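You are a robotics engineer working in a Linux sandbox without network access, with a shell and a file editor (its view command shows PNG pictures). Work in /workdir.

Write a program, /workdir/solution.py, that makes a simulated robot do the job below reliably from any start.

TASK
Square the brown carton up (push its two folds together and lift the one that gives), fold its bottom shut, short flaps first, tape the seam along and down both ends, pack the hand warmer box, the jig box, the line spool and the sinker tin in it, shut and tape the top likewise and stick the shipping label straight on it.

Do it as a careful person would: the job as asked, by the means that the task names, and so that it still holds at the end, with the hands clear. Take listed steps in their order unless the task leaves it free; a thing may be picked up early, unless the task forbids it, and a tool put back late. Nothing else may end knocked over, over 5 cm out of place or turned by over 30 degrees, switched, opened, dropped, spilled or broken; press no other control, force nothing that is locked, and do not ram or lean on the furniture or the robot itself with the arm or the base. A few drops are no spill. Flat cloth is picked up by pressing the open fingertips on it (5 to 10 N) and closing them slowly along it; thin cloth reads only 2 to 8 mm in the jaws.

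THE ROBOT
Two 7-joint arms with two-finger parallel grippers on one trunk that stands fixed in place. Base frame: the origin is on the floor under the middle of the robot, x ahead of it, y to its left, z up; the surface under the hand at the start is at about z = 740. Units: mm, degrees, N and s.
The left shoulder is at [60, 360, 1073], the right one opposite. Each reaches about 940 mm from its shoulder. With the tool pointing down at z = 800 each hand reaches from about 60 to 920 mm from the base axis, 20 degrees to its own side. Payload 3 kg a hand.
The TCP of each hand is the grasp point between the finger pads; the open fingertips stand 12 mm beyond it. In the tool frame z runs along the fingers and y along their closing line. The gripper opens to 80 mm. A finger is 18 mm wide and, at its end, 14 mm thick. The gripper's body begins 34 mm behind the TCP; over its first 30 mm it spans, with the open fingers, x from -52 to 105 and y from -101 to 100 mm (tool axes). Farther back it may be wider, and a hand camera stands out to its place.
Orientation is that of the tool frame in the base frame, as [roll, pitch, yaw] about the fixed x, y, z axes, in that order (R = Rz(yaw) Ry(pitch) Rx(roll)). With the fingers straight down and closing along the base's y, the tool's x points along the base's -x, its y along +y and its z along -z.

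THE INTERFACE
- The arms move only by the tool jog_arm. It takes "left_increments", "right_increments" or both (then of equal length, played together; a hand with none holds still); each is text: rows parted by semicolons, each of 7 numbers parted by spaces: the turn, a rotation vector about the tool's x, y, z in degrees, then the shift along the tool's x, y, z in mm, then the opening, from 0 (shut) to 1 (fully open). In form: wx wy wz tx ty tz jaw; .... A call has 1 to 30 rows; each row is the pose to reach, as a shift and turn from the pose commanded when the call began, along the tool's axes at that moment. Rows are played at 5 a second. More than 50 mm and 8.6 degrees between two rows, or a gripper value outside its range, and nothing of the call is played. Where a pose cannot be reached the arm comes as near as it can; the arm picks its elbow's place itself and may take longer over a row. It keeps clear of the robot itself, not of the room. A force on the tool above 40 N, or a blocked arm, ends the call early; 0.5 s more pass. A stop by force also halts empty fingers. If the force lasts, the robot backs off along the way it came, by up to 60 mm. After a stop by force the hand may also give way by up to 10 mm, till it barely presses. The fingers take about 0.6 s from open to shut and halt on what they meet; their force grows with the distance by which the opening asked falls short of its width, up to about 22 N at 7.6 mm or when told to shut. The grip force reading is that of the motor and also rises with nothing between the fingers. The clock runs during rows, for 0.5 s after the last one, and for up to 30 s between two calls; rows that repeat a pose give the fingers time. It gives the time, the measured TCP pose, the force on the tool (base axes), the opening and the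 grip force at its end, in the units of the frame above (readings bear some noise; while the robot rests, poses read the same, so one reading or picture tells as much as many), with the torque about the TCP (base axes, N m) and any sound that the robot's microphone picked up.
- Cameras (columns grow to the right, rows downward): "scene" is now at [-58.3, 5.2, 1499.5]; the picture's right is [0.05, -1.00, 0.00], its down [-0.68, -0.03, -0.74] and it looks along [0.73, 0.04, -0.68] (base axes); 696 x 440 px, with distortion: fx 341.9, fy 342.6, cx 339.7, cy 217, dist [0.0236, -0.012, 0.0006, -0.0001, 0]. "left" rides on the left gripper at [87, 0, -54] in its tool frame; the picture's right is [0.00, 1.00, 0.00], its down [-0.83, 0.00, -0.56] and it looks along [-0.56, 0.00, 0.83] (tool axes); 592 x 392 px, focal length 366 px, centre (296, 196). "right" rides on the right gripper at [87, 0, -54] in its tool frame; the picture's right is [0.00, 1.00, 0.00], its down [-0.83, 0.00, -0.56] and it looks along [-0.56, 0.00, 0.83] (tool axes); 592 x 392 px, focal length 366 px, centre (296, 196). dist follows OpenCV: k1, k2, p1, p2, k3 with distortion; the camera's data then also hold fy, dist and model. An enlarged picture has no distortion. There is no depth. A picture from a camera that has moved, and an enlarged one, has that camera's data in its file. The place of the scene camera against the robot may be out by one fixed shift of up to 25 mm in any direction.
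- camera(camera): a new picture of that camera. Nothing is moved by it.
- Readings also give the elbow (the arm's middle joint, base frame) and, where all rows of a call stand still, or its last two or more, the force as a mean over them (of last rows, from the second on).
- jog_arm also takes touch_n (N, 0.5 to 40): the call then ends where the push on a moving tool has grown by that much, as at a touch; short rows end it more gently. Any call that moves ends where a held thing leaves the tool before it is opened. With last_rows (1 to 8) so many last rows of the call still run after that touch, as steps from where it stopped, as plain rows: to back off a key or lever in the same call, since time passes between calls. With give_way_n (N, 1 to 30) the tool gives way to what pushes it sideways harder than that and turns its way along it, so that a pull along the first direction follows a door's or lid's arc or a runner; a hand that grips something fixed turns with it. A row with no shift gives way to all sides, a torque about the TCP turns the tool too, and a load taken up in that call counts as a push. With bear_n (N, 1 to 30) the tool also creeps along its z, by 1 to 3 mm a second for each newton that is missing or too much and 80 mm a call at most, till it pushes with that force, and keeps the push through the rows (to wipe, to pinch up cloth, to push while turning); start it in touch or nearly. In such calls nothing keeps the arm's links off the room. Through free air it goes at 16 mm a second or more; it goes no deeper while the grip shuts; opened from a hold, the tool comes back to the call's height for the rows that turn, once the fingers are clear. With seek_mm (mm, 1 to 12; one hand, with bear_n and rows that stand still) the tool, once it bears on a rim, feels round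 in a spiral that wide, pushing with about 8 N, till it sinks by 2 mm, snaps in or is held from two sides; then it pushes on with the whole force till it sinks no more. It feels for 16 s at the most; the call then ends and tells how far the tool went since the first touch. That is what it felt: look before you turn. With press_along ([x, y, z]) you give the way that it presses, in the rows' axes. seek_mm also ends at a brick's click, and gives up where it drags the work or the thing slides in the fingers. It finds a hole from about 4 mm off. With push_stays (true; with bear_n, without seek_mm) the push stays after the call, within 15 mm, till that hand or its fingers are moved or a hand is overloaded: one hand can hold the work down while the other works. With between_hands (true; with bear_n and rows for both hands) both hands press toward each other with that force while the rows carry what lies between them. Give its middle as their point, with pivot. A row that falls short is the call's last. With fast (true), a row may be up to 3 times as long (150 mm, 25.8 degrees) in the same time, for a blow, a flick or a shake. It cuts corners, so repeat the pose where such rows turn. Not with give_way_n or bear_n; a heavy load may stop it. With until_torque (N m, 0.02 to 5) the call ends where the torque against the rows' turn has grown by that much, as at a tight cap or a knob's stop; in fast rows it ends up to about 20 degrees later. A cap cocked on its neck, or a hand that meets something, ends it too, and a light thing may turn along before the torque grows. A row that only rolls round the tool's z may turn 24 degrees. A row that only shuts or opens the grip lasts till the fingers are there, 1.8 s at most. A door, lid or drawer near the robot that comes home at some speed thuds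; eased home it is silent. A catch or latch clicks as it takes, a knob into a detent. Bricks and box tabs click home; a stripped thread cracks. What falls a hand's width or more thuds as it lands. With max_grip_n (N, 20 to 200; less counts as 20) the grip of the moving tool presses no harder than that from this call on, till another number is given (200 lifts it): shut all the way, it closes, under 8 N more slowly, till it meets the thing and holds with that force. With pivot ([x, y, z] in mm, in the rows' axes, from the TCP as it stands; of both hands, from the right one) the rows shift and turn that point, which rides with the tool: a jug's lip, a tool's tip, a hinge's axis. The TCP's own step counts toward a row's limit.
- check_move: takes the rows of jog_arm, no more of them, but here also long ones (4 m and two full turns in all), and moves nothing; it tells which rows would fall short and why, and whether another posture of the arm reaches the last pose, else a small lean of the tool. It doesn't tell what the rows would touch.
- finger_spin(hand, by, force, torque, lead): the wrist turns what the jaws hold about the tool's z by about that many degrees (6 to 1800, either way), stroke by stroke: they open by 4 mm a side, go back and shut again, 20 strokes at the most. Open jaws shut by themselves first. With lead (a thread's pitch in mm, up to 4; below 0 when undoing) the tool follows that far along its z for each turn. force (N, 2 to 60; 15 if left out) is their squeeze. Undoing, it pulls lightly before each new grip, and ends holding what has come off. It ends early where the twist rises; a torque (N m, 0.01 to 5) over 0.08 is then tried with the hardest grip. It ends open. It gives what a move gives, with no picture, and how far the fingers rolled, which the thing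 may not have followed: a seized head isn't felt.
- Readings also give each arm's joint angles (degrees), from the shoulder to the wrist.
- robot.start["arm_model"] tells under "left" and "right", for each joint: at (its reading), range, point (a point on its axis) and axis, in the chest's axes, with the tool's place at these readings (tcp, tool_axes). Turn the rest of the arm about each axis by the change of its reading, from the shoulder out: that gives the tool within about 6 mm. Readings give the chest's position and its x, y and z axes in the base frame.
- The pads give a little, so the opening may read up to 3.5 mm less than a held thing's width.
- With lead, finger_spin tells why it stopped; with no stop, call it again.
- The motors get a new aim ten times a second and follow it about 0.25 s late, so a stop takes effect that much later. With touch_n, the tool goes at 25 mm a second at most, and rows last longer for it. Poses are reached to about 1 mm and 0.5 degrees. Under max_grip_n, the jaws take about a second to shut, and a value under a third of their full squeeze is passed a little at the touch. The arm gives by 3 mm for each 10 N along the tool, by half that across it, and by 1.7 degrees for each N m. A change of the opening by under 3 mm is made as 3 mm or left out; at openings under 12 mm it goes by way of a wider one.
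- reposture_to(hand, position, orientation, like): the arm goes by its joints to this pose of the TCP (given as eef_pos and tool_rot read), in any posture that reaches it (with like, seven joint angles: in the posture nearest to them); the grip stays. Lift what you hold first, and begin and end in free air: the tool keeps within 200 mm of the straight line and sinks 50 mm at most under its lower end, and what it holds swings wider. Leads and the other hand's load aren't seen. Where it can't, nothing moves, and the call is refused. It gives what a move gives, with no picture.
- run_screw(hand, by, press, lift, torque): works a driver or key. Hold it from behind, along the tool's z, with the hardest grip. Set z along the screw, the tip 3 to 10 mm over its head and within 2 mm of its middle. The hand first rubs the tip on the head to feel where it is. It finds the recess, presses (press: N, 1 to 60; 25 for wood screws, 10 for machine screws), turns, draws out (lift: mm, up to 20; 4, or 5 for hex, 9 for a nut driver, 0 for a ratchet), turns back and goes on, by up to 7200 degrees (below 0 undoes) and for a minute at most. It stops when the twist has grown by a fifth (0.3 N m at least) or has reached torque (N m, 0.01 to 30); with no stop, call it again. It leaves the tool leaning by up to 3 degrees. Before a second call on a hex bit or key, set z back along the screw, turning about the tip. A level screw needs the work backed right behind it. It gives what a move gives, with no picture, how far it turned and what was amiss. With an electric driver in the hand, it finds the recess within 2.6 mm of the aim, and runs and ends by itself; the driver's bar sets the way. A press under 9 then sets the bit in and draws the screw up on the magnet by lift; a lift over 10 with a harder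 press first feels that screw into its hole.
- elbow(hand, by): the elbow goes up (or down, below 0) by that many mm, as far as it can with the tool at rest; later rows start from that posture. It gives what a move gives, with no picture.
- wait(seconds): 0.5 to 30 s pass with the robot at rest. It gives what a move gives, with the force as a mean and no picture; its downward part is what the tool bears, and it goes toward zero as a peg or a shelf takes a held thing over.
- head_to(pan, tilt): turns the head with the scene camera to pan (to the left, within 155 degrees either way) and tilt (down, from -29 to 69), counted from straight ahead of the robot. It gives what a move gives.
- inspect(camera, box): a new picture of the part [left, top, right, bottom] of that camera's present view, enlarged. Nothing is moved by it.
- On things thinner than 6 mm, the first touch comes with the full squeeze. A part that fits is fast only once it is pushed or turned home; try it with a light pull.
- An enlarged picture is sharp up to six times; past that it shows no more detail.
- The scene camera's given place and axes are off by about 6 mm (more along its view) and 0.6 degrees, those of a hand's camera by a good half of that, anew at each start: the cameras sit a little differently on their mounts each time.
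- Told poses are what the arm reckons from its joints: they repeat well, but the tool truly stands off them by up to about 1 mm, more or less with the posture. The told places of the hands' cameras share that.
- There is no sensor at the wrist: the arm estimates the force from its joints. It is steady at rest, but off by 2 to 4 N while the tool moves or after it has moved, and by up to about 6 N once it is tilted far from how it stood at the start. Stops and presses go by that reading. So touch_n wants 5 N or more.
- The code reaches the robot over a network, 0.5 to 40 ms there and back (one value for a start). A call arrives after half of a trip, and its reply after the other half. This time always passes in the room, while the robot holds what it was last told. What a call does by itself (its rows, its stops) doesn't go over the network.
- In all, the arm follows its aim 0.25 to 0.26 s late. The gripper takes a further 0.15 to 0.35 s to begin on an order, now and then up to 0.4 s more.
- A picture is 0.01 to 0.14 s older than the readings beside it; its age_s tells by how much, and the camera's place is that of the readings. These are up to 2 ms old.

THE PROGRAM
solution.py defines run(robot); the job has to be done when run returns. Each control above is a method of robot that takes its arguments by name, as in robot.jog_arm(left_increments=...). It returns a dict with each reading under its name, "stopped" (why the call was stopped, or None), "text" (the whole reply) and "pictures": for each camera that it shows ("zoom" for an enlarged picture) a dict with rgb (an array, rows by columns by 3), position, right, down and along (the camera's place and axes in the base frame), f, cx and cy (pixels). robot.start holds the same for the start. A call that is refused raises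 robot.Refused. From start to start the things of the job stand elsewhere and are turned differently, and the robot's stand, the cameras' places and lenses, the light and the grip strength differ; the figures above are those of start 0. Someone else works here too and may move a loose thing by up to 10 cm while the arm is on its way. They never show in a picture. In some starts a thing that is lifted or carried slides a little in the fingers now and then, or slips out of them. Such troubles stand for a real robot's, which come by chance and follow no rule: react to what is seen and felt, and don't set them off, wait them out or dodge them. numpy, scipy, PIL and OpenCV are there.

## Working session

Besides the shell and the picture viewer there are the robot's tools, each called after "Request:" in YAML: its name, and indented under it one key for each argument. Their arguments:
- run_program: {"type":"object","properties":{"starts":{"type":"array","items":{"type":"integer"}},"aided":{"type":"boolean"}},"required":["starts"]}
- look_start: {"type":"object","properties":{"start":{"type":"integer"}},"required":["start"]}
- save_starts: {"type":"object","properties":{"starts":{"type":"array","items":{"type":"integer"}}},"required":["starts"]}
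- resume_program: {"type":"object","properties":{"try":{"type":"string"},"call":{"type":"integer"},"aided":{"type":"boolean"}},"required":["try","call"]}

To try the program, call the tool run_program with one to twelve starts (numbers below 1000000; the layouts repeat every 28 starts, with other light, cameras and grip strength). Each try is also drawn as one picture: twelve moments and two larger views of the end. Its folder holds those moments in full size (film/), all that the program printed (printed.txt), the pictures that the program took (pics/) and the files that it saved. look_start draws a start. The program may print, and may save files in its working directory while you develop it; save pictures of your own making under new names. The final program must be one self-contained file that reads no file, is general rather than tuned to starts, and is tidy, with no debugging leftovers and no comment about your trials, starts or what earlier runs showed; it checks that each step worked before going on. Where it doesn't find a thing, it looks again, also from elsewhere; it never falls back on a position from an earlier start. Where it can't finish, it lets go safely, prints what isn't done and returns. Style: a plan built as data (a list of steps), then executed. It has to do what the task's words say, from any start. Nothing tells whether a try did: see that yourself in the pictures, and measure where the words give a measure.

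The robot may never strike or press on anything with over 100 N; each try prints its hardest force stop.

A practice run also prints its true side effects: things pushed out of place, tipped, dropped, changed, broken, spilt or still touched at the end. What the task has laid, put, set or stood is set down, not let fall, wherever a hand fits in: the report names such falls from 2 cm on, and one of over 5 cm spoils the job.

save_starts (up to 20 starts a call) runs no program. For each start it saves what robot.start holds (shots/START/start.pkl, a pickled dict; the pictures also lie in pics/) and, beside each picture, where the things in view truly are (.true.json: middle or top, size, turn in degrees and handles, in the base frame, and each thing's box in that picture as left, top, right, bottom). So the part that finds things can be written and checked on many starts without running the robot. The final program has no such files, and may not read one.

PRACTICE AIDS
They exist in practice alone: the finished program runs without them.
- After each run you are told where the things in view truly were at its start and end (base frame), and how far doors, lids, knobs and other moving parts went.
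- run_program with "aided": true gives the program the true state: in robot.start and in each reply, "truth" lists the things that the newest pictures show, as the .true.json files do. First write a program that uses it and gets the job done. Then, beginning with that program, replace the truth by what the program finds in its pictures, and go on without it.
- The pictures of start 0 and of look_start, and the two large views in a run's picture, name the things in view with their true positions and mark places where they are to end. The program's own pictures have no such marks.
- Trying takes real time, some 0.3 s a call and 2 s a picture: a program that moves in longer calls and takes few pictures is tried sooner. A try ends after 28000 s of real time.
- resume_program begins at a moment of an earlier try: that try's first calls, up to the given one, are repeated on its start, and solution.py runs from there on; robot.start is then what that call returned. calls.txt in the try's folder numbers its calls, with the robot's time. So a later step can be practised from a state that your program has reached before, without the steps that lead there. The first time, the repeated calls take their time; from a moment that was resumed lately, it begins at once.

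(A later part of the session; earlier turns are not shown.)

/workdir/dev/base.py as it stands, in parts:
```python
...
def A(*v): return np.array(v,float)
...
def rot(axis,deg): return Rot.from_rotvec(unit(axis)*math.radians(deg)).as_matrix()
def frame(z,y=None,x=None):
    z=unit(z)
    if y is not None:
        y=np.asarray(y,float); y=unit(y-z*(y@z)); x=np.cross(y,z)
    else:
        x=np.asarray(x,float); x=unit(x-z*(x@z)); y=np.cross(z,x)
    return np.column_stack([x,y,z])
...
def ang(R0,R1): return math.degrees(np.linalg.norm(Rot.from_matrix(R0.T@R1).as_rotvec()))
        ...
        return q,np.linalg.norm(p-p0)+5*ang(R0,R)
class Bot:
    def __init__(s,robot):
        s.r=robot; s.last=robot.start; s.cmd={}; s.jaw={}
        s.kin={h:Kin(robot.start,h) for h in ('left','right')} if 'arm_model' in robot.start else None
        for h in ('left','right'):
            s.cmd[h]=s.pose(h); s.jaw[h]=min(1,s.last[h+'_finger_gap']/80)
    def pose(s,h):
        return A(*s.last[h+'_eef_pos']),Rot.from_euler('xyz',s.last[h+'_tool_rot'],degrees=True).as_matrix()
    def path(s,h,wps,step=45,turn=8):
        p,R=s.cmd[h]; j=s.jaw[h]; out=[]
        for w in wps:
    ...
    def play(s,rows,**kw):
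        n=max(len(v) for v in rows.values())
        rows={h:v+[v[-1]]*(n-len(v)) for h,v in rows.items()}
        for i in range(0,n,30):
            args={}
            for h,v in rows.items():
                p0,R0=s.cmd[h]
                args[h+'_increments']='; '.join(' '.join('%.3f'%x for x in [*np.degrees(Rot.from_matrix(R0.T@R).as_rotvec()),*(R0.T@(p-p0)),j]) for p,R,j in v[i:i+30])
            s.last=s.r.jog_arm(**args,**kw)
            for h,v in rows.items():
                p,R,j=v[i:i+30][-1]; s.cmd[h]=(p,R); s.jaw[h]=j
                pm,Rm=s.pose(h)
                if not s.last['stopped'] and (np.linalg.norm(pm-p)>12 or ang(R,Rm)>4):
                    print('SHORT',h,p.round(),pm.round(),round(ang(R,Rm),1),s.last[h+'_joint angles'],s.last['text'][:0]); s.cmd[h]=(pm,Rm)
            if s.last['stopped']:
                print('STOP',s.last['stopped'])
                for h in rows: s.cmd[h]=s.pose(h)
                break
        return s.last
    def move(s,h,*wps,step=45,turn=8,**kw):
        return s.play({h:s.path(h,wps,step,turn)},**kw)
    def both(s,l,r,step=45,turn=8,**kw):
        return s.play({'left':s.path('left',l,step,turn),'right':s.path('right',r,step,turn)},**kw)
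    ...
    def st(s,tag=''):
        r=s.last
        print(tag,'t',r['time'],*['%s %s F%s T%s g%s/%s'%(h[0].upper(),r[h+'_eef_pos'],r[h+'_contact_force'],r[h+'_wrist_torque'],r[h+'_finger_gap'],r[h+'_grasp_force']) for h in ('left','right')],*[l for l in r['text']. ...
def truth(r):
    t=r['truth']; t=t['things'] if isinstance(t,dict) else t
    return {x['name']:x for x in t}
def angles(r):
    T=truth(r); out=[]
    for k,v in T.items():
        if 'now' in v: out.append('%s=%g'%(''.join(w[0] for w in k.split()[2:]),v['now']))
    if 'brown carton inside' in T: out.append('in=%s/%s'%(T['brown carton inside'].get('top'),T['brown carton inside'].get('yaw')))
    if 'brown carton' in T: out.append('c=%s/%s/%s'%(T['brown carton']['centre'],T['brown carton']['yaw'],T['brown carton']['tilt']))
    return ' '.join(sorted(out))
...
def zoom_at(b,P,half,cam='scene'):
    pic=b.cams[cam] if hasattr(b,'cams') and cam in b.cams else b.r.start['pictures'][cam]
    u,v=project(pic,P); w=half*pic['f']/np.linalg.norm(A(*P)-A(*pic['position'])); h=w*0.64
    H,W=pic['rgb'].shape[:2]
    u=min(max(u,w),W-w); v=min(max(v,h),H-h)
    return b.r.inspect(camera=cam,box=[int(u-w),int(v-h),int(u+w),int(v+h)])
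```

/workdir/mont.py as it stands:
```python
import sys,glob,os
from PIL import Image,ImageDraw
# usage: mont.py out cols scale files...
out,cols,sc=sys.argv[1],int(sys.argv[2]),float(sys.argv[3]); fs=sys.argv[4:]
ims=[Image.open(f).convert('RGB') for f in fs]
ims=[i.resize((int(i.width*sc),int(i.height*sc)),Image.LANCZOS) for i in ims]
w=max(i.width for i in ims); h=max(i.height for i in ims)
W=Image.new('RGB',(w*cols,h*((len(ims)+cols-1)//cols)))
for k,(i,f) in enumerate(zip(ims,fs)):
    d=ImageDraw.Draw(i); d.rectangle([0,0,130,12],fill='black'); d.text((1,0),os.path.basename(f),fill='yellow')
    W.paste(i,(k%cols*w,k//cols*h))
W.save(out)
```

View /tmp/a.png

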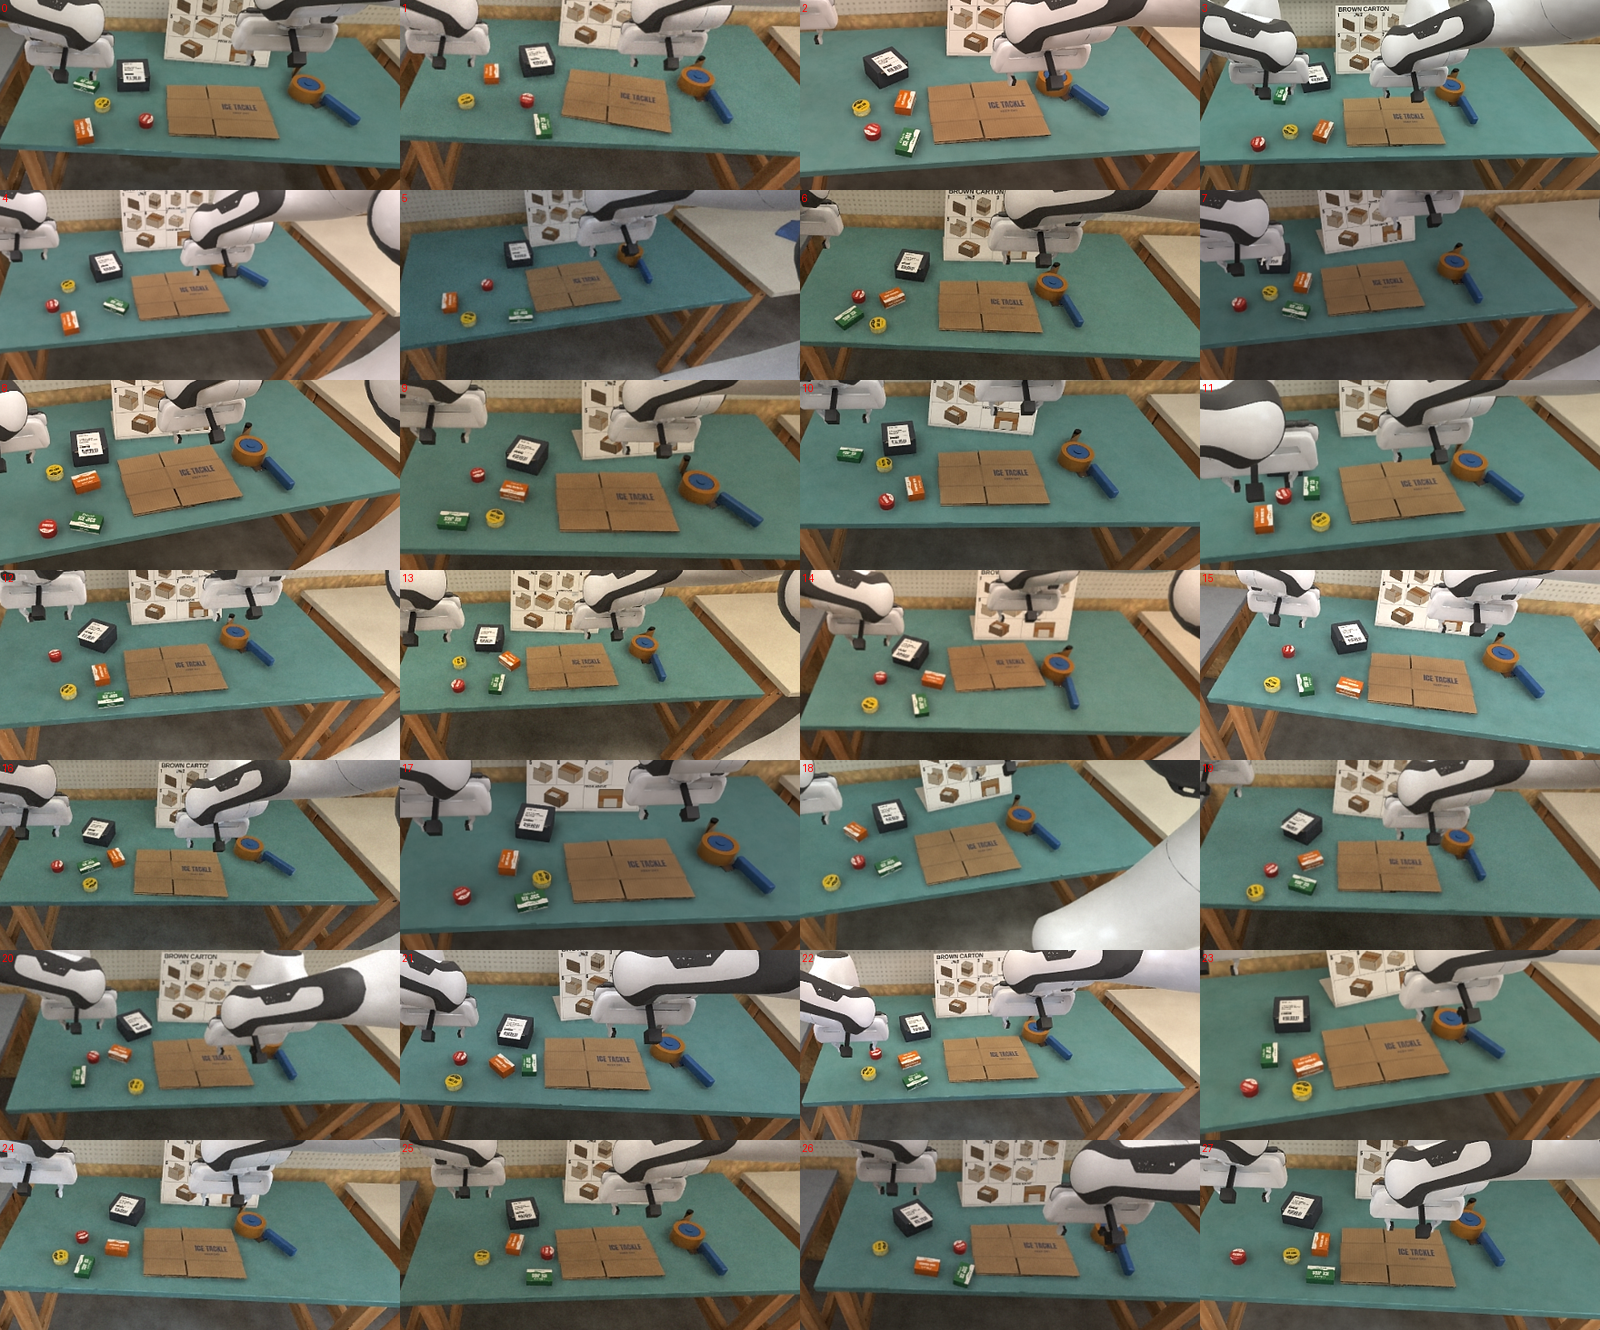

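```bash
cd /workdir; python3 - <<'E'
import re
s=open('dev/base.py').read()
s=s.replace("""print(tag,'t',r['time'],*['%s %s F%s T%s g%s/%s'%(h[0].upper(),r[h+'_eef_pos'],r[h+'_contact_force'],r[h+'_wrist_torque'],r[h+'_finger_gap'],r[h+'_grasp_force']) for h in ('left','right')],*[l for l in r['text'].split('\\n') if 'sound' in l or 'hear' in l])""",
"""f=lambda v,k=1:','.join('%.0f'%(x*k) for x in v)
        print(tag,'t%.0f'%r['time'],*['%s %s F%s T%s g%.0f/%.0f'%(h[0].upper(),f(r[h+'_eef_pos']),f(r[h+'_contact_force']),f(r[h+'_wrist_torque'],100),r[h+'_finger_gap'],r[h+'_grasp_force']) for h in ('left','right')],*[l for l in r['text'].split('\\n') if 'sound' in l or 'hear' in l])""")
s=s.replace("""    if 'brown carton inside' in T: out.append('in=%s/%s'%(T['brown carton inside'].get('top'),T['brown carton inside'].get('yaw')))
    if 'brown carton' in T: out.append('c=%s/%s/%s'%(T['brown carton']['centre'],T['brown carton']['yaw'],T['brown carton']['tilt']))""",
"""    if 'brown carton inside' in T: out.append('in=%d,%d,%d/%d'%(*T['brown carton inside'].get('top'),T['brown carton inside'].get('yaw')))
    if 'brown carton' in T: out.append('c=%d,%d,%d/%d/%d'%(*T['brown carton']['centre'],T['brown carton']['yaw'],T['brown carton']['tilt']))""")
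s=s.replace("if 'now' in v: out","if 'now' in v and abs(v['now'])>1: out")
s=s.replace("print('STOP',s.last['stopped'])","print('STOP',s.last['stopped'][:90])")
open('dev/base.py','w').write(s)
E
cat > dev/a1.py <<'E'
def sd(a): return math.sin(math.radians(a))
def cd(a): return math.cos(math.radians(a))
def run(robot):
    b=Bot(robot)
    T=truth(robot.start); t=T['brown carton inside']; yaw=t['yaw']+90
    ex=rot(Z,yaw)@X; ey=rot(Z,yaw)@Y
    c=A(*t['top'])+45*ex; c[2]=740
    def peek(tag):
        r=zoom_at(b,c+A(0,-40,70),300); b.st(tag); print('    ',angles(r))
    def left(tl,dy=0,dz=0):
        R=frame(-Z*cd(tl)-ey*sd(tl),x=ey)
        return (c+ey*(102+dy)+Z*(1+dz+18*sd(tl))-R@A(-9,0,12),R,0.75)
    RR=frame(-Z*cd(10)+ey*sd(10),y=ey)
    pR=c-ey*(250+8)+Z*3.5-RR@A(0,-40,12)
    b.both([left(0,8,80)],[(pR+Z*80,RR,1)])
    b.both([left(0,6)],[(pR,RR,1)],step=20)
    b.move('left',left(0))
    b.move('right',(pR+ey*25,),touch_n=8,step=5)
    b.st('touch')
    p0=b.cmd['right'][0]+ey*6
    def arc(th):
        slide=np.interp(th,[30,55,75,90,150],[0,3,8,10,10])
        return p0+ey*150*(1-cd(th))+Z*(150*sd(th)-slide)
    b.move('right',(p0,))
    for a0,a1 in [(0,25),(25,35),(35,55),(55,75),(75,90),(90,105)]:
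        aa=np.linspace(a0,a1,6)[1:]
        b.both([left(np.interp(a,[30,70],[0,25]),max(0,a-78)*1.3,max(0,a-95)*3) for a in aa],[(arc(a),) for a in aa])
        peek(a1)
    b.move('left',left(25,150,200))
    for a0,a1 in [(105,120),(120,140),(140,110),(110,80)]:
        aa=np.linspace(a0,a1,6)[1:]
        b.move('right',*[(arc(a),) for a in aa])
        peek(a1)
    b.move('right',(b.cmd['right'][0]-ey*10+Z*50,))
    peek('free')
E
cat dev/base.py dev/a1.py > solution.py
```

```text
(no output)
```

Request:
run_program:
  starts: [18]
  aided: true

```text
start 18: the program ran to its end; ended at 24 s after 28 calls; force stops 3, the hardest at 45 N; side effects: none; picture: runs/009_start18/film.png
truly, at the start (base frame, mm): brown carton middle [577.0, -214.0, 742.0], turned -88.0 degrees; hand warmer box middle [748.0, 114.0, 757.0], turned -139.0 degrees; brown carton inside top [532.0, -216.0, 818.0], turned -88.0 degrees; jig box middle [548.0, 1.0, 753.0], turned -70.0 degrees; line spool middle [508.0, 196.0, 752.0], turned -27.0 degrees; sinker tin middle [584.0, 105.0, 754.0], turned -165.0 degrees; shipping label middle [770.0, -32.0, 815.0], turned -81.0 degrees; brown carton back wall middle [582.0, -364.0, 751.0], turned to 178.0 degrees (shut 90.0, open 0.0); brown carton back bottom flap middle [494.0, -367.0, 751.0], turned to 0.0 degrees (shut 90.0, open 0.0); brown carton back top flap middle [671.0, -361.0, 751.0], turned to 0.0 degrees (shut 90.0, open 0.0); brown carton left wall middle [576.0, -189.0, 748.0], turned to 2.0 degrees (shut 90.0, open 0.0); brown carton front bottom flap middle [488.0, -218.0, 742.0], turned to 0.0 degrees (shut 90.0, open 0.0); brown carton left bottom flap middle [491.0, -192.0, 748.0], turned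 to 0.0 degrees (shut 90.0, open 0.0); brown carton front top flap middle [666.0, -211.0, 742.0], turned to 0.0 degrees (shut 90.0, open 0.0); brown carton left top flap middle [661.0, -186.0, 748.0], turned to 0.0 degrees (shut 90.0, open 0.0); blue tape gun middle [661.0, -571.0, 769.0], turned 15.0 degrees
truly, at the end (base frame, mm): brown carton middle [574.0, -216.0, 742.0], turned -88.0 degrees; hand warmer box middle [748.0, 114.0, 757.0], turned -139.0 degrees; jig box middle [545.0, 19.0, 753.0], turned -70.0 degrees; line spool middle [508.0, 196.0, 752.0], turned -27.0 degrees; sinker tin middle [584.0, 105.0, 754.0], turned -165.0 degrees; shipping label middle [770.0, -32.0, 815.0], turned -81.0 degrees; brown carton back wall middle [574.0, -234.0, 894.0], turned to 97.2 degrees (shut 90.0, open 0.0); brown carton back top flap middle [663.0, -231.0, 894.0], turned to 0.0 degrees (shut 90.0, open 0.0); brown carton back bottom flap middle [486.0, -238.0, 894.0], turned to 0.0 degrees (shut 90.0, open 0.0); brown carton right wall middle [578.0, -327.0, 818.0], turned to 82.8 degrees (shut 90.0, open 0.0); brown carton right top flap middle [663.0, -323.0, 818.0], turned to -0.0 degrees (shut 90.0, open 0.0); brown carton right bottom flap middle [493.0, -330.0, 818.0], turned to -0.0 degrees (shut 90.0, open 0.0); brown carton left wall middle [570.0, -123.0, 818.0], turned to 82.8 degrees (shut 90.0, open 0.0); brown carton left top flap middle [655.0, -120.0, 818.0], turned to -0.0 degrees (shut 90.0, open 0.0); brown carton left bottom flap middle [485.0, -126.0, 818.0], turned to -0.0 degrees (shut 90.0, open 0.0); brown carton front top flap middle [662.0, -212.0, 742.0], turned to 0.1 degrees (shut 90.0, open 0.0)
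truly, parts that move: brown carton back wall turns from 90 (shut) to 0 (open) degrees: 178 at the start, 45 to 178 on the way, 97.2 at the end; brown carton back bottom flap turns from 90 (shut) to 0 (open) degrees: 0 at the start, 0 to 0 on the way, 0 at the end; brown carton back top flap turns from 90 (shut) to 0 (open) degrees: 0 at the start, 0 to 0 on the way, 0 at the end; brown carton left wall turns from 90 (shut) to 0 (open) degrees: 2 at the start, 2 to 135.1 on the way, 82.8 at the end; brown carton front bottom flap turns from 90 (shut) to 0 (open) degrees: 0 at the start, 0 to 0.2 on the way, 0.2 at the end; brown carton left bottom flap turns from 90 (shut) to 0 (open) degrees: 0 at the start, 0 to 0 on the way, -0 at the end; brown carton front top flap turns from 90 (shut) to 0 (open) degrees: 0 at the start, 0 to 0.1 on the way, 0.1 at the end; brown carton left top flap turns from 90 (shut) to 0 (open) degrees: 0 at the start, 0 to 0 on the way, -0 at the end
STOP stopped in row 5 (right hand): the force on the tool changed by as much as was asked; the 
touch t7 L 574,-102,753 F0,2,3 T-17,12,3 g60/0 R 584,-425,762 F2,-3,-1 T21,19,3 g80/0
25 t9 L 576,-96,752 F-2,14,3 T-1,-6,-11 g60/0 R 584,-411,828 F2,-19,1 T-8,11,10 g80/0
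     bw=178 c=577,-204,760/-88/11 in=532,-191,836/-88 lw=2
35 t10 L 576,-92,752 F-2,22,2 T5,6,-13 g60/0 R 584,-402,852 F2,-26,3 T-25,19,4 g80/0
     bw=178 c=577,-199,767/-88/15 in=532,-181,842/-88 lw=2
STOP stopped in row 4 (right hand): the force on the tool passed its limit at 44 N (the reading
55 t12 L 577,-86,753 F1,5,2 T-9,27,-11 g60/0 R 585,-390,875 F1,-5,0 T-2,15,-1 g80/0
     bw=178 c=578,-192,774/-88/19 in=532,-169,847/-88 lw=2
STOP stopped in row 3 (right hand): the force on the tool passed its limit at 45 N (the reading
75 t13 L 579,-82,754 F1,3,0 T-17,6,-3 g60/0 R 587,-382,888 F2,-2,-1 T7,29,11 g80/0
     bw=178 c=580,-189,776/-88/20 in=535,-163,848/-88 lw=2
90 t14 L 573,-83,760 F0,6,11 T75,4,0 g60/0 R 579,-270,910 F1,-7,10 T-44,19,3 g80/1
     bw=82 c=576,-222,747/-88/3 in=532,-227,823/-88 lw=98 rw=98
105 t16 L 571,-65,784 F0,3,-3 T-16,0,-14 g60/0 R 578,-230,901 F1,-5,3 T40,3,5 g80/0
     bw=56.3 c=576,-233,756/-88/8 in=532,-245,832/-88 lw=123.7 rw=123.7
120 t19 L 567,50,954 F1,2,2 T7,4,-21 g60/0 R 576,-194,884 F-0,-3,0 T15,-3,3 g80/0
     bw=53.8 c=575,-220,742/-88/0 in=531,-222,818/-88 lw=126.2 rw=126.2
SHORT right [ 575. -154.  849.] [ 579. -157.  867.] 2.0 [16.1, 18.9, 4.8, 128.1, 4.3, 29.9, 16.5] 
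140 t21 L 566,50,955 F1,2,2 T11,4,-21 g60/0 R 579,-157,867 F-1,-12,32 T-137,35,-6 g80/0
     bw=45 c=577,-202,742/-88/0 in=532,-203,818/-88 lw=135.1 rw=135.1
STOP stopped in row 3 (right hand): the force on the tool passed its limit at 42 N (the reading
110 t22 L 567,50,955 F-1,1,1 T9,0,-11 g60/0 R 579,-158,868 F2,-2,-0 T6,17,1 g80/0
     bw=45 c=576,-202,742/-88/0 in=532,-204,818/-88 lw=135 rw=135
80 t23 L 567,51,954 F1,2,1 T0,17,-8 g60/0 R 580,-296,906 F-0,-1,11 T53,41,13 g80/0
     bw=94 c=574,-216,742/-88/0 in=529,-217,818/-88 lw=86 rw=86
free t24 L 567,50,954 F1,2,2 T4,19,-6 g60/0 R 580,-306,949 F2,-0,-2 T2,37,-5 g80/0
     bw=97.2 c=574,-216,742/-88/0 in=529,-217,818/-88 lw=82.8 rw=82.8
```

```bash
cd /workdir; cat >> dev/base.py <<'E'
def sd(a): return math.sin(math.radians(a))
def cd(a): return math.cos(math.radians(a))
E
cat > dev/a2.py <<'E'
def run(robot):
    b=Bot(robot)
    def state():
        r=zoom_at(b,A(600,-250,760),300); T=truth(r); t=T['brown carton inside']; yaw=t['yaw']+90
        ex=rot(Z,yaw)@X; ey=rot(Z,yaw)@Y
        c=A(*t['top'])+45*ex; c[2]=740
        th=T['brown carton left wall']['now'] if 'brown carton left wall' in T else 180-T['brown carton back wall']['now']
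        return c,ex,ey,th
    first=True
    # left tilt, right lean (+ over the carton), right tip height, lift
    for tl,tr,hr,lift in [(0,0,1,0),(0,0,1,25),(12,0,1,25),(12,20,1,25),(0,20,1,25),(12,-20,8.5,25),(12,20,1,70),(12,-20,8.5,0)]:
        c,ex,ey,th=state()
        RL=frame(-Z*cd(tl)-ey*sd(tl),x=ey)
        pL=c+ey*102+Z*(0.3+18*sd(tl))-RL@A(-9,0,12)
        RR=frame(-Z*cd(tr)-ey*sd(tr),x=-ey)
        pR=c-ey*(250+10)+Z*(hr+(18*sd(tr) if tr>0 else 0))*1-RR@A(-9,0,12)
        if tr>0: pR[2]-=18*sd(tr)
        b.both([(pL+ey*6+Z*50,RL,0.75)],[(pR+Z*50,RR,0)])
        b.both([(pL+ey*6,),(pL,)],[(pR,)],step=20)
        b.last=robot.wait(seconds=0.5); F0=A(*b.last['right_contact_force'])
        b.move('right',(pR+ey*25,),touch_n=8,step=5)
        p0=b.cmd['right'][0]
        b.move('right',(p0+ey*7,),(p0+ey*(7+lift**2/700)+Z*lift,),step=8)
        Fs=[]
        for k in range(9):
            b.move('right',(b.cmd['right'][0]+ey*3,),(None,),(None,))
            F=-(A(*b.last['right_contact_force'])-F0)@ey; Fs.append(round(F))
            if F>32 or F<max(Fs)-5: break
        th1=state()[3]
        b.move('right',(p0+ey*4,),(p0-ey*10,),(p0-ey*10+Z*60,),step=8)
        c,ex,ey,th2=state()
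        print((tl,tr,hr,lift),'th0',th,Fs,'open',th1,'after',th2)
        if th2>2.5:
            q=c-ey*230
            b.move('right',(q+Z*90,frame(-Z,x=-ey)),(q+Z*24,),(q+Z*60,),step=20)
        b.move('left',(pL+ey*6,),(pL+ey*6+Z*50,))
E
cat dev/base.py dev/a2.py > solution.py
```

```text
(no output)
```

Request:
run_program:
  starts: [18]
  aided: true

```text
start 18: the program ran to its end; ended at 166 s after 149 calls; force stops 4, the hardest at 40 N; side effects: none; picture: runs/010_start18/film.png
truly, at the start (base frame, mm): brown carton middle [577.0, -214.0, 742.0], turned -88.0 degrees; hand warmer box middle [748.0, 114.0, 757.0], turned -139.0 degrees; brown carton inside top [532.0, -216.0, 818.0], turned -88.0 degrees; jig box middle [548.0, 1.0, 753.0], turned -70.0 degrees; line spool middle [508.0, 196.0, 752.0], turned -27.0 degrees; sinker tin middle [584.0, 105.0, 754.0], turned -165.0 degrees; shipping label middle [770.0, -32.0, 815.0], turned -81.0 degrees; brown carton back wall middle [582.0, -364.0, 751.0], turned to 178.0 degrees (shut 90.0, open 0.0); brown carton back bottom flap middle [494.0, -367.0, 751.0], turned to 0.0 degrees (shut 90.0, open 0.0); brown carton back top flap middle [671.0, -361.0, 751.0], turned to 0.0 degrees (shut 90.0, open 0.0); brown carton left wall middle [576.0, -189.0, 748.0], turned to 2.0 degrees (shut 90.0, open 0.0); brown carton front bottom flap middle [488.0, -218.0, 742.0], turned to 0.0 degrees (shut 90.0, open 0.0); brown carton left bottom flap middle [491.0, -192.0, 748.0], turned to 0.0 degrees (shut 90.0, open 0.0); brown carton front top flap middle [666.0, -211.0, 742.0], turned to 0.0 degrees (shut 90.0, open 0.0); brown carton left top flap middle [661.0, -186.0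, 748.0], turned to 0.0 degrees (shut 90.0, open 0.0); blue tape gun middle [661.0, -571.0, 769.0], turned 15.0 degrees
truly, at the end (base frame, mm): brown carton middle [583.0, -224.0, 742.0], turned -88.0 degrees; hand warmer box middle [748.0, 114.0, 757.0], turned -139.0 degrees; brown carton inside top [538.0, -225.0, 818.0], turned -88.0 degrees; jig box middle [548.0, 1.0, 753.0], turned -70.0 degrees; line spool middle [508.0, 196.0, 752.0], turned -27.0 degrees; sinker tin middle [584.0, 105.0, 754.0], turned -165.0 degrees; shipping label middle [770.0, -32.0, 815.0], turned -81.0 degrees; brown carton right wall middle [588.0, -399.0, 747.0], turned to 3.8 degrees (shut 90.0, open 0.0); brown carton back wall middle [588.0, -373.0, 755.0], turned to 176.2 degrees (shut 90.0, open 0.0); brown carton left wall middle [582.0, -198.0, 751.0], turned to 3.8 degrees (shut 90.0, open 0.0); brown carton right top flap middle [673.0, -396.0, 747.0], turned to 0.1 degrees (shut 90.0, open 0.0); brown carton right bottom flap middle [503.0, -401.0, 747.0], turned to 0.2 degrees (shut 90.0, open 0.0); brown carton back top flap middle [676.0, -370.0, 755.0], turned to 0.1 degrees (shut 90.0, open 0.0); brown carton back bottom flap middle [499.0, -376.0, 755.0], turned to 0.2 degrees (shut 90.0, open 0.0); brown carton left bottom flap middle [497.0, -201.0, 751.0], turned to 0.1 degrees (shut 90.0, open 0.0); brown carton left top flap middle [667.0, -196.0, 751.0], turned to 0.0 degrees (shut 90.0, open 0.0)
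truly, parts that move: brown carton back wall turns from 90 (shut) to 0 (open) degrees: 178 at the start, 148.6 to 178 on the way, 176.2 at the end; brown carton back bottom flap turns from 90 (shut) to 0 (open) degrees: 0 at the start, 0 to 0.2 on the way, 0.2 at the end; brown carton back top flap turns from 90 (shut) to 0 (open) degrees: 0 at the start, 0 to 0.1 on the way, 0.1 at the end; brown carton left wall turns from 90 (shut) to 0 (open) degrees: 2 at the start, 2 to 31.4 on the way, 3.8 at the end; brown carton front bottom flap turns from 90 (shut) to 0 (open) degrees: 0 at the start, 0 to 0.1 on the way, 0.1 at the end; brown carton left bottom flap turns from 90 (shut) to 0 (open) degrees: 0 at the start, 0 to 0.1 on the way, 0.1 at the end; brown carton front top flap turns from 90 (shut) to 0 (open) degrees: 0 at the start, 0 to 0.1 on the way, 0.1 at the end; brown carton left top flap turns from 90 (shut) to 0 (open) degrees: 0 at the start, 0 to 0 on the way, 0 at the end
STOP stopped in row 5 (right hand): the force on the tool changed by as much as was asked; the 
SHORT right [ 585. -446.  753.] [ 585. -459.  754.] 1.0 [-12.5, 32.6, 1.4, 127.9, -4.0, 19.4, -98.8] 
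(0, 0, 1, 0) th0 2.0 [14, 16, 18, 22, 26, 30, 34] open 2.4 after 2.0
STOP stopped in row 4 (right hand): the force on the tool passed its limit at 40 N (the reading
STOP stopped in row 3 (right hand): the force on the tool changed by as much as was asked; the 
(0, 0, 1, 25) th0 2.0 [1, -1, 0, 1, 1, 1, 0, 0, 1] open 2.0 after 2.0
STOP stopped in row 3 (right hand): the force on the tool changed by as much as was asked; the 
(12, 0, 1, 25) th0 2.0 [3, 3, 3, 2, 2, 2, 2, 3, 2] open 2.0 after 2.0
STOP stopped in row 2 (right hand): the force on the tool changed by as much as was asked; the 
SHORT right [ 591. -477.  780.] [ 589. -489.  779.] 1.0 [2.9, 30.8, -14.5, 127.0, -33.1, 23.0, -70.3] 
(12, 20, 1, 25) th0 2.0 [7, 11, 14, 18, 21, 25, 28, 31, 35] open 2.1 after 2.0
STOP stopped in row 4 (right hand): the force on the tool passed its limit at 40 N (the reading
STOP stopped in row 3 (right hand): the force on the tool changed by as much as was asked; the 
SHORT right [ 590. -465.  786.] [ 590. -478.  785.] 1.1 [3.4, 29.7, -14.0, 127.6, -35.0, 23.5, -68.1] 
(0, 20, 1, 25) th0 2.0 [9, 13, 15, 19, 22, 25, 26, 29, 33] open 2.0 after 2.0
SHORT right [ 591. -508.  757.] [ 596. -499.  766.] 3.2 [-35.6, 35.8, 17.8, 120.3, 11.1, 31.4, -122.7] 
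STOP stopped in row 4 (right hand): the force on the tool changed by as much as was asked; the 
(12, -20, 8.5, 25) th0 2.0 [0, 1, -1, -1, 0, 0, 0, -1, -1] open 2.0 after 2.0
STOP stopped in row 4 (right hand): the force on the tool changed by as much as was asked; the 
SHORT right [ 590. -459.  825.] [ 589. -472.  828.] 0.7 [1.3, 23.1, -10.9, 129.3, -32.9, 28.7, -71.0] 
STOP stopped in row 14 (right hand): the force on the tool passed its limit at 40 N (the readin
(12, 20, 1, 70) th0 2.0 [10, 14, 18, 22, 26, 29, 15] open 31.4 after 2.0
STOP stopped in row 4 (left hand): the force on the tool passed its limit at 40 N (the readings
STOP stopped in row 4 (right hand): the force on the tool changed by as much as was asked; the 
(12, -20, 8.5, 0) th0 2.1 [4, 5, 6, 6, 6, 2, 2, 2, 1] open 3.7 after 3.8
```

```bash
cd /workdir; sed -n 1,45p runs/010_start18/calls.txt | cut -c1-260; p=runs/010_start18/pics; python3 mont.py /tmp/a.png 4 0.55 $(ls $p/*zoom.png | sed -n '1,24p' | awk 'NR%3==2')
```

```text
1 0.0 s inspect
2 3.1 s jog_arm
3 4.4 s jog_arm
4 5.5 s wait
5 7.0 s jog_arm
6 7.9 s jog_arm
7 9.0 s jog_arm
8 10.1 s jog_arm
9 11.2 s jog_arm
10 12.3 s jog_arm
11 13.4 s jog_arm
12 14.6 s jog_arm
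13 15.7 s jog_arm
14 15.7 s inspect
15 18.6 s jog_arm
16 18.6 s inspect
17 19.8 s jog_arm
18 19.8 s inspect
19 20.5 s jog_arm
20 21.8 s jog_arm
21 22.8 s wait
22 24.0 s jog_arm
23 25.5 s jog_arm
24 26.6 s jog_arm
25 27.7 s jog_arm
26 28.8 s jog_arm
27 30.0 s jog_arm
28 31.1 s jog_arm
29 32.2 s jog_arm
30 33.3 s jog_arm
31 34.4 s jog_arm
32 35.5 s jog_arm
33 35.5 s inspect
34 39.1 s jog_arm
35 39.1 s inspect
36 40.2 s jog_arm
37 40.2 s inspect
38 41.1 s jog_arm
39 42.5 s jog_arm
40 43.5 s wait
41 44.6 s jog_arm
42 46.1 s jog_arm
43 47.2 s jog_arm
44 48.3 s jog_arm
45 49.5 s jog_arm
```

View /tmp/a.png

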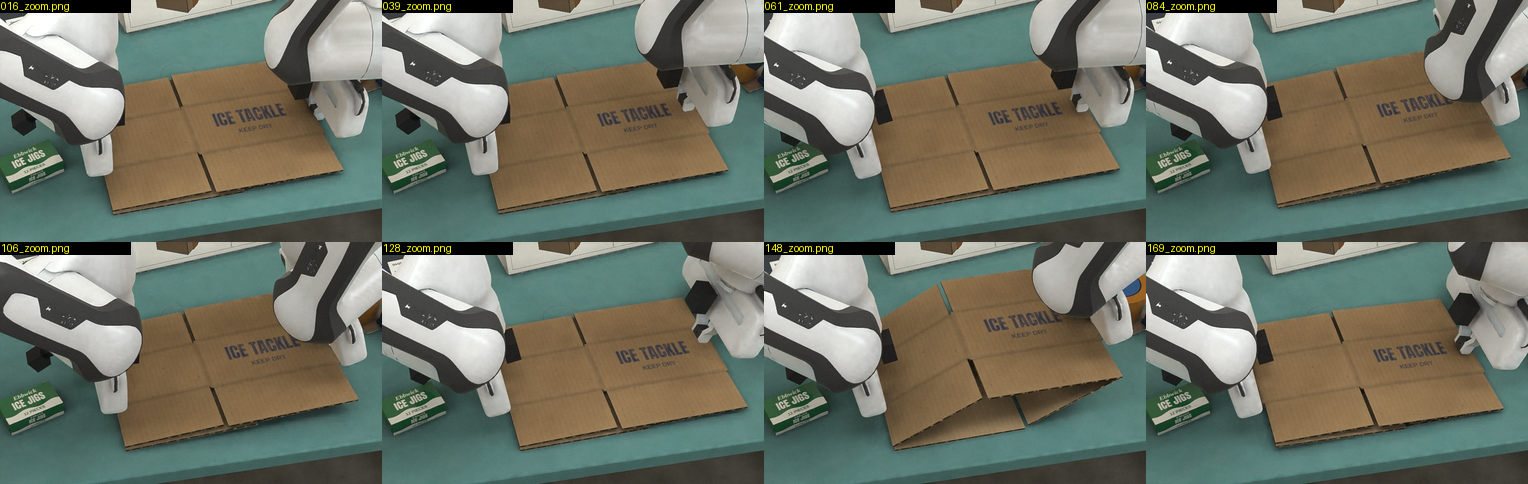

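```bash
cd /workdir; python3 - <<'E'
s=open('dev/base.py').read()
s=s.replace("""class Bot:
    def __init__(s,robot):
        s.r=robot;""","""class Log:
    STD=('time','left_','right_','left joints','right joints','chest','head pan')
    def __init__(s,robot):
        s._r=robot; s.start=robot.start; s.Refused=robot.Refused; s.f=open('log.txt','w'); s.n=0
    def __getattr__(s,k):
        fn=getattr(s._r,k)
        def call(**kw):
            r=fn(**kw); s.n+=1
            f=lambda v,k=1:','.join('%.0f'%(x*k) for x in v)
            st=' '.join('%s %s F%s T%s g%.0f/%.0f'%(h[0].upper(),f(r[h+'_eef_pos']),f(r[h+'_contact_force']),f(r[h+'_wrist_torque'],100),r[h+'_finger_gap'],r[h+'_grasp_force']) for h in ('left','right')) if 'left_eef_pos' in r else ''
            s.f.write('%d %s %s | %s | %s\\n'%(s.n,k,{a:(v.count(';')+1 if 'incr' in a else v) for a,v in kw.items()},st,' / '.join(l for l in r['text'].split('\\n') if not l.startswith(s.STD)))); s.f.flush()
            return r
        return call
class Bot:
    def __init__(s,robot):
        robot=Log(robot)
        s.r=robot;""")
s=s.replace("np.linalg.norm(pm-p)>12 or ang(R,Rm)>4","np.linalg.norm(pm-p)>8+0.6*np.linalg.norm(s.last[h+'_contact_force']) or ang(R,Rm)>4+2*np.linalg.norm(s.last[h+'_wrist_torque'])")
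s=s.replace("print('STOP',s.last['stopped'][:90])","'as much as was asked' in s.last['stopped'] or print('STOP',s.r.n,s.last['stopped'][:90])")
open('dev/base.py','w').write(s)
s=open('dev/a2.py').read()
s=s.replace("[(0,0,1,0),(0,0,1,25),(12,0,1,25),(12,20,1,25),(0,20,1,25),(12,-20,8.5,25),(12,20,1,70),(12,-20,8.5,0)]","[(12,20,1,70),(0,20,1,70),(18,20,1,70),(12,10,1,70),(12,32,1,70),(12,20,1,110),(12,20,1,45),(6,10,1,45),(18,32,1,110),(12,20,8,70)]")
s=s.replace("b=Bot(robot)","b=Bot(robot); robot=b.r")
s=s.replace("b.move('right',(p0+ey*7,),(p0+ey*(7+lift**2/700)+Z*lift,),step=8)","b.move('right',(p0+ey*8,),*[(p0+ey*(8+l**2/700)+Z*l,) for l in np.linspace(0,lift,6)],step=12)")
s=s.replace("b.move('right',(p0+ey*4,),(p0-ey*10,)","b.move('right',(p0+ey*(6+lift**2/700)+Z*lift,),(p0+ey*(6+lift**2/2800)+Z*lift/2,),(p0+ey*4,),(p0-ey*10,)")
open('dev/a2.py','w').write(s)
E
cat dev/base.py dev/a2.py > solution.py
```

```text
(no output)
```

Request:
run_program:
  starts: [18]
  aided: true

```text
start 18: the program ran to its end; ended at 263 s after 199 calls; force stops 5, the hardest at 40 N; side effects: none; picture: runs/011_start18/film.png
truly, at the start (base frame, mm): brown carton middle [577.0, -214.0, 742.0], turned -88.0 degrees; hand warmer box middle [748.0, 114.0, 757.0], turned -139.0 degrees; brown carton inside top [532.0, -216.0, 818.0], turned -88.0 degrees; jig box middle [548.0, 1.0, 753.0], turned -70.0 degrees; line spool middle [508.0, 196.0, 752.0], turned -27.0 degrees; sinker tin middle [584.0, 105.0, 754.0], turned -165.0 degrees; shipping label middle [770.0, -32.0, 815.0], turned -81.0 degrees; brown carton back wall middle [582.0, -364.0, 751.0], turned to 178.0 degrees (shut 90.0, open 0.0); brown carton back bottom flap middle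 [494.0, -367.0, 751.0], turned to 0.0 degrees (shut 90.0, open 0.0); brown carton back top flap middle [671.0, -361.0, 751.0], turned to 0.0 degrees (shut 90.0, open 0.0); brown carton left wall middle [576.0, -189.0, 748.0], turned to 2.0 degrees (shut 90.0, open 0.0); brown carton front bottom flap middle [488.0, -218.0, 742.0], turned to 0.0 degrees (shut 90.0, open 0.0); brown carton left bottom flap middle [491.0, -192.0, 748.0], turned to 0.0 degrees (shut 90.0, open 0.0); brown carton front top flap middle [666.0, -211.0, 742.0], turned to 0.0 degrees (shut 90.0, open 0.0); brown carton left top flap middle [661.0, -186.0, 748.0], turned to 0.0 degrees (shut 90.0, open 0.0); blue tape gun middle [661.0, -571.0, 769.0], turned 15.0 degrees
truly, at the end (base frame, mm): brown carton middle [587.0, -142.0, 742.0], turned -90.0 degrees; hand warmer box middle [748.0, 114.0, 757.0], turned -139.0 degrees; brown carton inside top [542.0, -142.0, 818.0], turned -90.0 degrees; jig box middle [548.0, 11.0, 753.0], turned -72.0 degrees; line spool middle [508.0, 196.0, 752.0], turned -27.0 degrees; sinker tin middle [584.0, 105.0, 754.0], turned -165.0 degrees; shipping label middle [770.0, -32.0, 815.0], turned -81.0 degrees; brown carton right wall middle [587.0, -317.0, 749.0], turned to 5.5 degrees (shut 90.0, open 0.0); brown carton left wall middle [587.0, -117.0, 753.0], turned to 5.5 degrees (shut 90.0, open 0.0); brown carton back wall middle [587.0, -292.0, 760.0], turned to 174.5 degrees (shut 90.0, open 0.0); brown carton right bottom flap middle [502.0, -317.0, 749.0], turned to 0.3 degrees (shut 90.0, open 0.0); brown carton right top flap middle [672.0, -317.0, 749.0], turned to 0.1 degrees (shut 90.0, open 0.0); brown carton left top flap middle [672.0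, -117.0, 753.0], turned to 0.1 degrees (shut 90.0, open 0.0); brown carton left bottom flap middle [502.0, -117.0, 753.0], turned to -0.0 degrees (shut 90.0, open 0.0); brown carton back top flap middle [676.0, -292.0, 760.0], turned to 0.0 degrees (shut 90.0, open 0.0); brown carton back bottom flap middle [498.0, -292.0, 760.0], turned to 0.0 degrees (shut 90.0, open 0.0)
truly, parts that move: brown carton back wall turns from 90 (shut) to 0 (open) degrees: 178 at the start, 140.2 to 178 on the way, 174.5 at the end; brown carton back bottom flap turns from 90 (shut) to 0 (open) degrees: 0 at the start, 0 to 0 on the way, 0 at the end; brown carton back top flap turns from 90 (shut) to 0 (open) degrees: 0 at the start, 0 to 0 on the way, 0 at the end; brown carton left wall turns from 90 (shut) to 0 (open) degrees: 2 at the start, 2 to 39.8 on the way, 5.5 at the end; brown carton front bottom flap turns from 90 (shut) to 0 (open) degrees: 0 at the start, 0 to 0.5 on the way, 0.4 at the end; brown carton left bottom flap turns from 90 (shut) to 0 (open) degrees: 0 at the start, 0 to 0.1 on the way, -0 at the end; brown carton front top flap turns from 90 (shut) to 0 (open) degrees: 0 at the start, 0 to 0.3 on the way, 0.2 at the end; brown carton left top flap turns from 90 (shut) to 0 (open) degrees: 0 at the start, 0 to 0.1 on the way, 0.1 at the end
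STOP 14 stopped in row 3 (left hand): the force on the tool passed its limit at 40 N (the readings
(12, 20, 1, 70) th0 2.0 [12, 16, 19, 22, 27, 30, 32, 4] open 26.1 after 4.4
SHORT left [573. -95. 804.] [576. -85. 803.] 0.9 [21.2, 43.7, 19.7, 101.6, -9.0, 29.8, -45.9] 
(0, 20, 1, 70) th0 4.2 [4, 5, 5, 6, 10, 13, 15, 19, 23] open 35.2 after 9.3
(18, 20, 1, 70) th0 8.6 [3, 2, 2, 4, 3, 2, 3, 3, 2] open 11.9 after 9.7
(12, 10, 1, 70) th0 8.8 [1, 3, 2, 3, 2, 3, 2, 1, 1] open 12.5 after 9.1
STOP 82 stopped in row 4 (left hand): the force on the tool passed its limit at 40 N (the readings
(12, 32, 1, 70) th0 8.4 [0, 0, 0, 0, 0, 0, 0, 0, 0] open 12.4 after 9.2
(12, 20, 1, 110) th0 8.8 [0, 1, 1, 1, 0, 1, 1, 2, 3] open 11.1 after 9.7
STOP 122 stopped in row 4 (left hand): the force on the tool passed its limit at 40 N (the readings
STOP 136 stopped in row 3 (left hand): the force on the tool passed its limit at 40 N (the readings
(12, 20, 1, 45) th0 7.1 [2, 6, 9, 13, 15, 18, 22, 25, 29] open 27.6 after 21.0
SHORT left [585. -73. 803.] [588. -64. 802.] 0.7 [21.9, 43.8, 17.6, 99.0, -13.1, 36.2, -44.9] 
(6, 10, 1, 45) th0 39.8 [0, 0, 0, 0, 2, 2, 2, 2, 1] open 6.6 after 6.3
STOP 176 stopped in row 22 (right hand): the force on the tool passed its limit at 40 N (the readin
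(18, 32, 1, 110) th0 5.6 [2, 3, 3, 1, 1, 1, 3, 2, 1] open 8.6 after 5.6
(12, 20, 8, 70) th0 5.4 [-1, 0, -1, 0, 0, 0, 1, 0, 0] open 10.1 after 7.8
```

```bash
cd /workdir; sed -n 2,22p runs/011_start18/log.txt | cut -c1-520
```

```text
2 jog_arm {'left_increments': 12, 'right_increments': 12} | L 573,-96,804 F-1,2,0 T-21,8,-2 g60/0 R 586,-478,806 F0,-1,0 T-2,6,-4 g0/35 | 
3 jog_arm {'left_increments': 4, 'right_increments': 4} | L 573,-101,754 F0,2,2 T-10,32,7 g60/0 R 586,-479,756 F0,-1,0 T-8,17,-5 g0/35 | 
4 wait {'seconds': 0.5} | L 573,-101,754 F0,2,3 T-9,33,5 g60/0 R 586,-479,755 F0,-1,0 T-8,17,-6 g0/34 | 
5 jog_arm {'right_increments': 5, 'touch_n': 8} | L 574,-100,754 F1,2,2 T1,27,6 g60/0 R 586,-470,756 F2,-2,-1 T-8,29,-15 g0/35 | stopped in row 4 (right hand): the force on the tool changed by as much as was asked; the commanded pose now lies on the row's line, as far along as the tool got
6 jog_arm {'right_increments': 12} | L 574,-97,753 F-0,7,2 T12,13,-11 g60/0 R 585,-458,825 F1,-7,-1 T-18,11,-4 g0/34 | 
7 jog_arm {'right_increments': 3} | L 574,-96,753 F-2,10,4 T14,9,-9 g60/0 R 585,-457,826 F2,-13,0 T-8,14,-13 g0/34 | 
8 jog_arm {'right_increments': 3} | L 574,-95,753 F-2,12,4 T14,9,-13 g60/0 R 585,-456,826 F2,-17,1 T-5,14,-9 g0/35 | 
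9 jog_arm {'right_increments': 3} | L 575,-94,753 F-3,15,4 T19,0,-16 g60/0 R 585,-454,826 F2,-20,2 T3,15,-6 g0/35 | 
10 jog_arm {'right_increments': 3} | L 575,-93,753 F-3,18,4 T16,-1,-22 g60/0 R 584,-453,827 F3,-23,3 T-8,16,-9 g0/35 | 
11 jog_arm {'right_increments': 3} | L 575,-92,753 F-3,21,5 T16,0,-31 g60/0 R 584,-452,827 F3,-27,4 T-12,14,-15 g0/35 | 
12 jog_arm {'right_increments': 3} | L 575,-90,753 F-3,23,6 T19,1,-38 g60/0 R 584,-450,827 F3,-30,5 T-15,8,-9 g0/35 | 
13 jog_arm {'right_increments': 3} | L 576,-89,753 F-2,24,4 T26,4,-35 g60/0 R 584,-449,828 F3,-32,6 T-15,22,-12 g0/34 | 
14 jog_arm {'right_increments': 3} | L 576,-89,753 F-0,5,2 T4,14,-6 g60/0 R 584,-442,826 F1,-4,0 T-12,9,-6 g0/35 | stops so far: 1, the hardest at 40 N / stopped in row 3 (left hand): the force on the tool passed its limit at 40 N (the readings are from after the stop); the commanded pose is now the measured one
15 inspect {'camera': 'scene', 'box': [284, 142, 456, 252]} |  | 4.02 times; it has an f, cx and cy of its own
16 jog_arm {'right_increments': 22} | L 575,-90,753 F-0,2,1 T-14,14,-3 g60/0 R 586,-478,816 F2,-2,-3 T0,22,-7 g0/35 | stops so far: 1, the hardest at 40 N
17 inspect {'camera': 'scene', 'box': [284, 142, 456, 252]} |  | 4.02 times; it has an f, cx and cy of its own
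18 jog_arm {'right_increments': 9} | L 575,-90,753 F-0,3,1 T-19,11,-2 g60/0 R 583,-431,800 F1,-1,-3 T1,21,-7 g0/35 | stops so far: 1, the hardest at 40 N
19 jog_arm {'left_increments': 3} | L 576,-85,803 F-0,-0,1 T13,5,4 g60/0 R 584,-432,800 F2,-2,-2 T9,39,-4 g0/34 | stops so far: 1, the hardest at 40 N
20 inspect {'camera': 'scene', 'box': [284, 142, 456, 252]} |  | 4.02 times; it has an f, cx and cy of its own
21 jog_arm {'left_increments': 3, 'right_increments': 3} | L 576,-86,803 F0,2,0 T-14,5,-5 g60/0 R 584,-466,806 F0,1,-4 T-35,2,-2 g0/35 | stops so far: 1, the hardest at 40 N
22 jog_arm {'left_increments': 4, 'right_increments': 4} | L 575,-92,752 F-0,1,2 T-4,10,-4 g60/0 R 583,-466,756 F1,-2,-1 T8,17,-15 g0/34 | stops so far: 1, the hardest at 40 N
```

```bash
cd /workdir; python3 - <<'E'
s=open('dev/base.py').read()
s=s.replace("                for h in rows: s.cmd[h]=s.pose(h)\n","                for h in (rows if 'as much as was asked' in s.last['stopped'] else s.cmd): s.cmd[h]=s.pose(h)\n")
open('dev/base.py','w').write(s)
E
cat > dev/a2.py <<'E'
def run(robot):
    b=Bot(robot); robot=b.r
    def state():
        r=zoom_at(b,A(600,-250,760),300); T=truth(r); t=T['brown carton inside']; yaw=t['yaw']+90
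        ex=rot(Z,yaw)@X; ey=rot(Z,yaw)@Y
        c=A(*t['top'])+45*ex; c[2]=740
        th=T['brown carton left wall']['now'] if 'brown carton left wall' in T else 180-T['brown carton back wall']['now']
        return c,ex,ey,th
    lift=25
    for tl,hl,tr,hr in [(12,4,10,8.7),(12,4,10,7),(12,4,10,5),(12,4,10,10),(8,2.7,10,7),(16,5.2,10,7),(0,0.5,10,7),(12,4,20,7)]:
        c,ex,ey,th=state()
        RL=frame(-Z*cd(tl)-ey*sd(tl),x=ey)
        pL=c+ey*102+Z*hl-RL@A(-9,0,12)
        RR=frame(-Z*cd(tr)+ey*sd(tr),y=ey)
        pR=c-ey*(250+6)-ex*15+Z*hr-RR@A(0,-40,12)
        b.both([(pL+ey*6+Z*50,RL,0.75)],[(pR+Z*50,RR,1)])
        b.both([(pL+ey*6,),(pL,)],[(pR,)],step=20)
        F0=A(*b.last['right_contact_force'])
        b.move('right',(pR+ey*18,),touch_n=6,step=4)
        p0=b.cmd['right'][0]
        b.move('right',(p0+ey*6,),*[(p0+ey*(6+l**2/700)+Z*l,) for l in np.linspace(0,lift,4)],step=12)
        Fs=[]
        for k in range(4):
            F=-(A(*b.last['right_contact_force'])-F0)@ey; th1=state()[3]; Fs.append((round(F),th1))
            if F>22 or th1>th+3 or F<2: break
            b.move('right',(b.cmd['right'][0]+ey*5,),(None,),(None,))
        b.move('right',(p0+ey*(6+lift**2/700)+Z*lift,),(p0+ey*5,),(p0-ey*10,),(p0-ey*10+Z*60,),step=8)
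        print((tl,hl,tr,hr),'th0',th,'adv %.1f'%((p0-pR)@ey),Fs)
        b.move('left',(pL+ey*6,),(pL+ey*6+Z*50,))
E
cat dev/base.py dev/a2.py > solution.py
```

```text
(no output)
```

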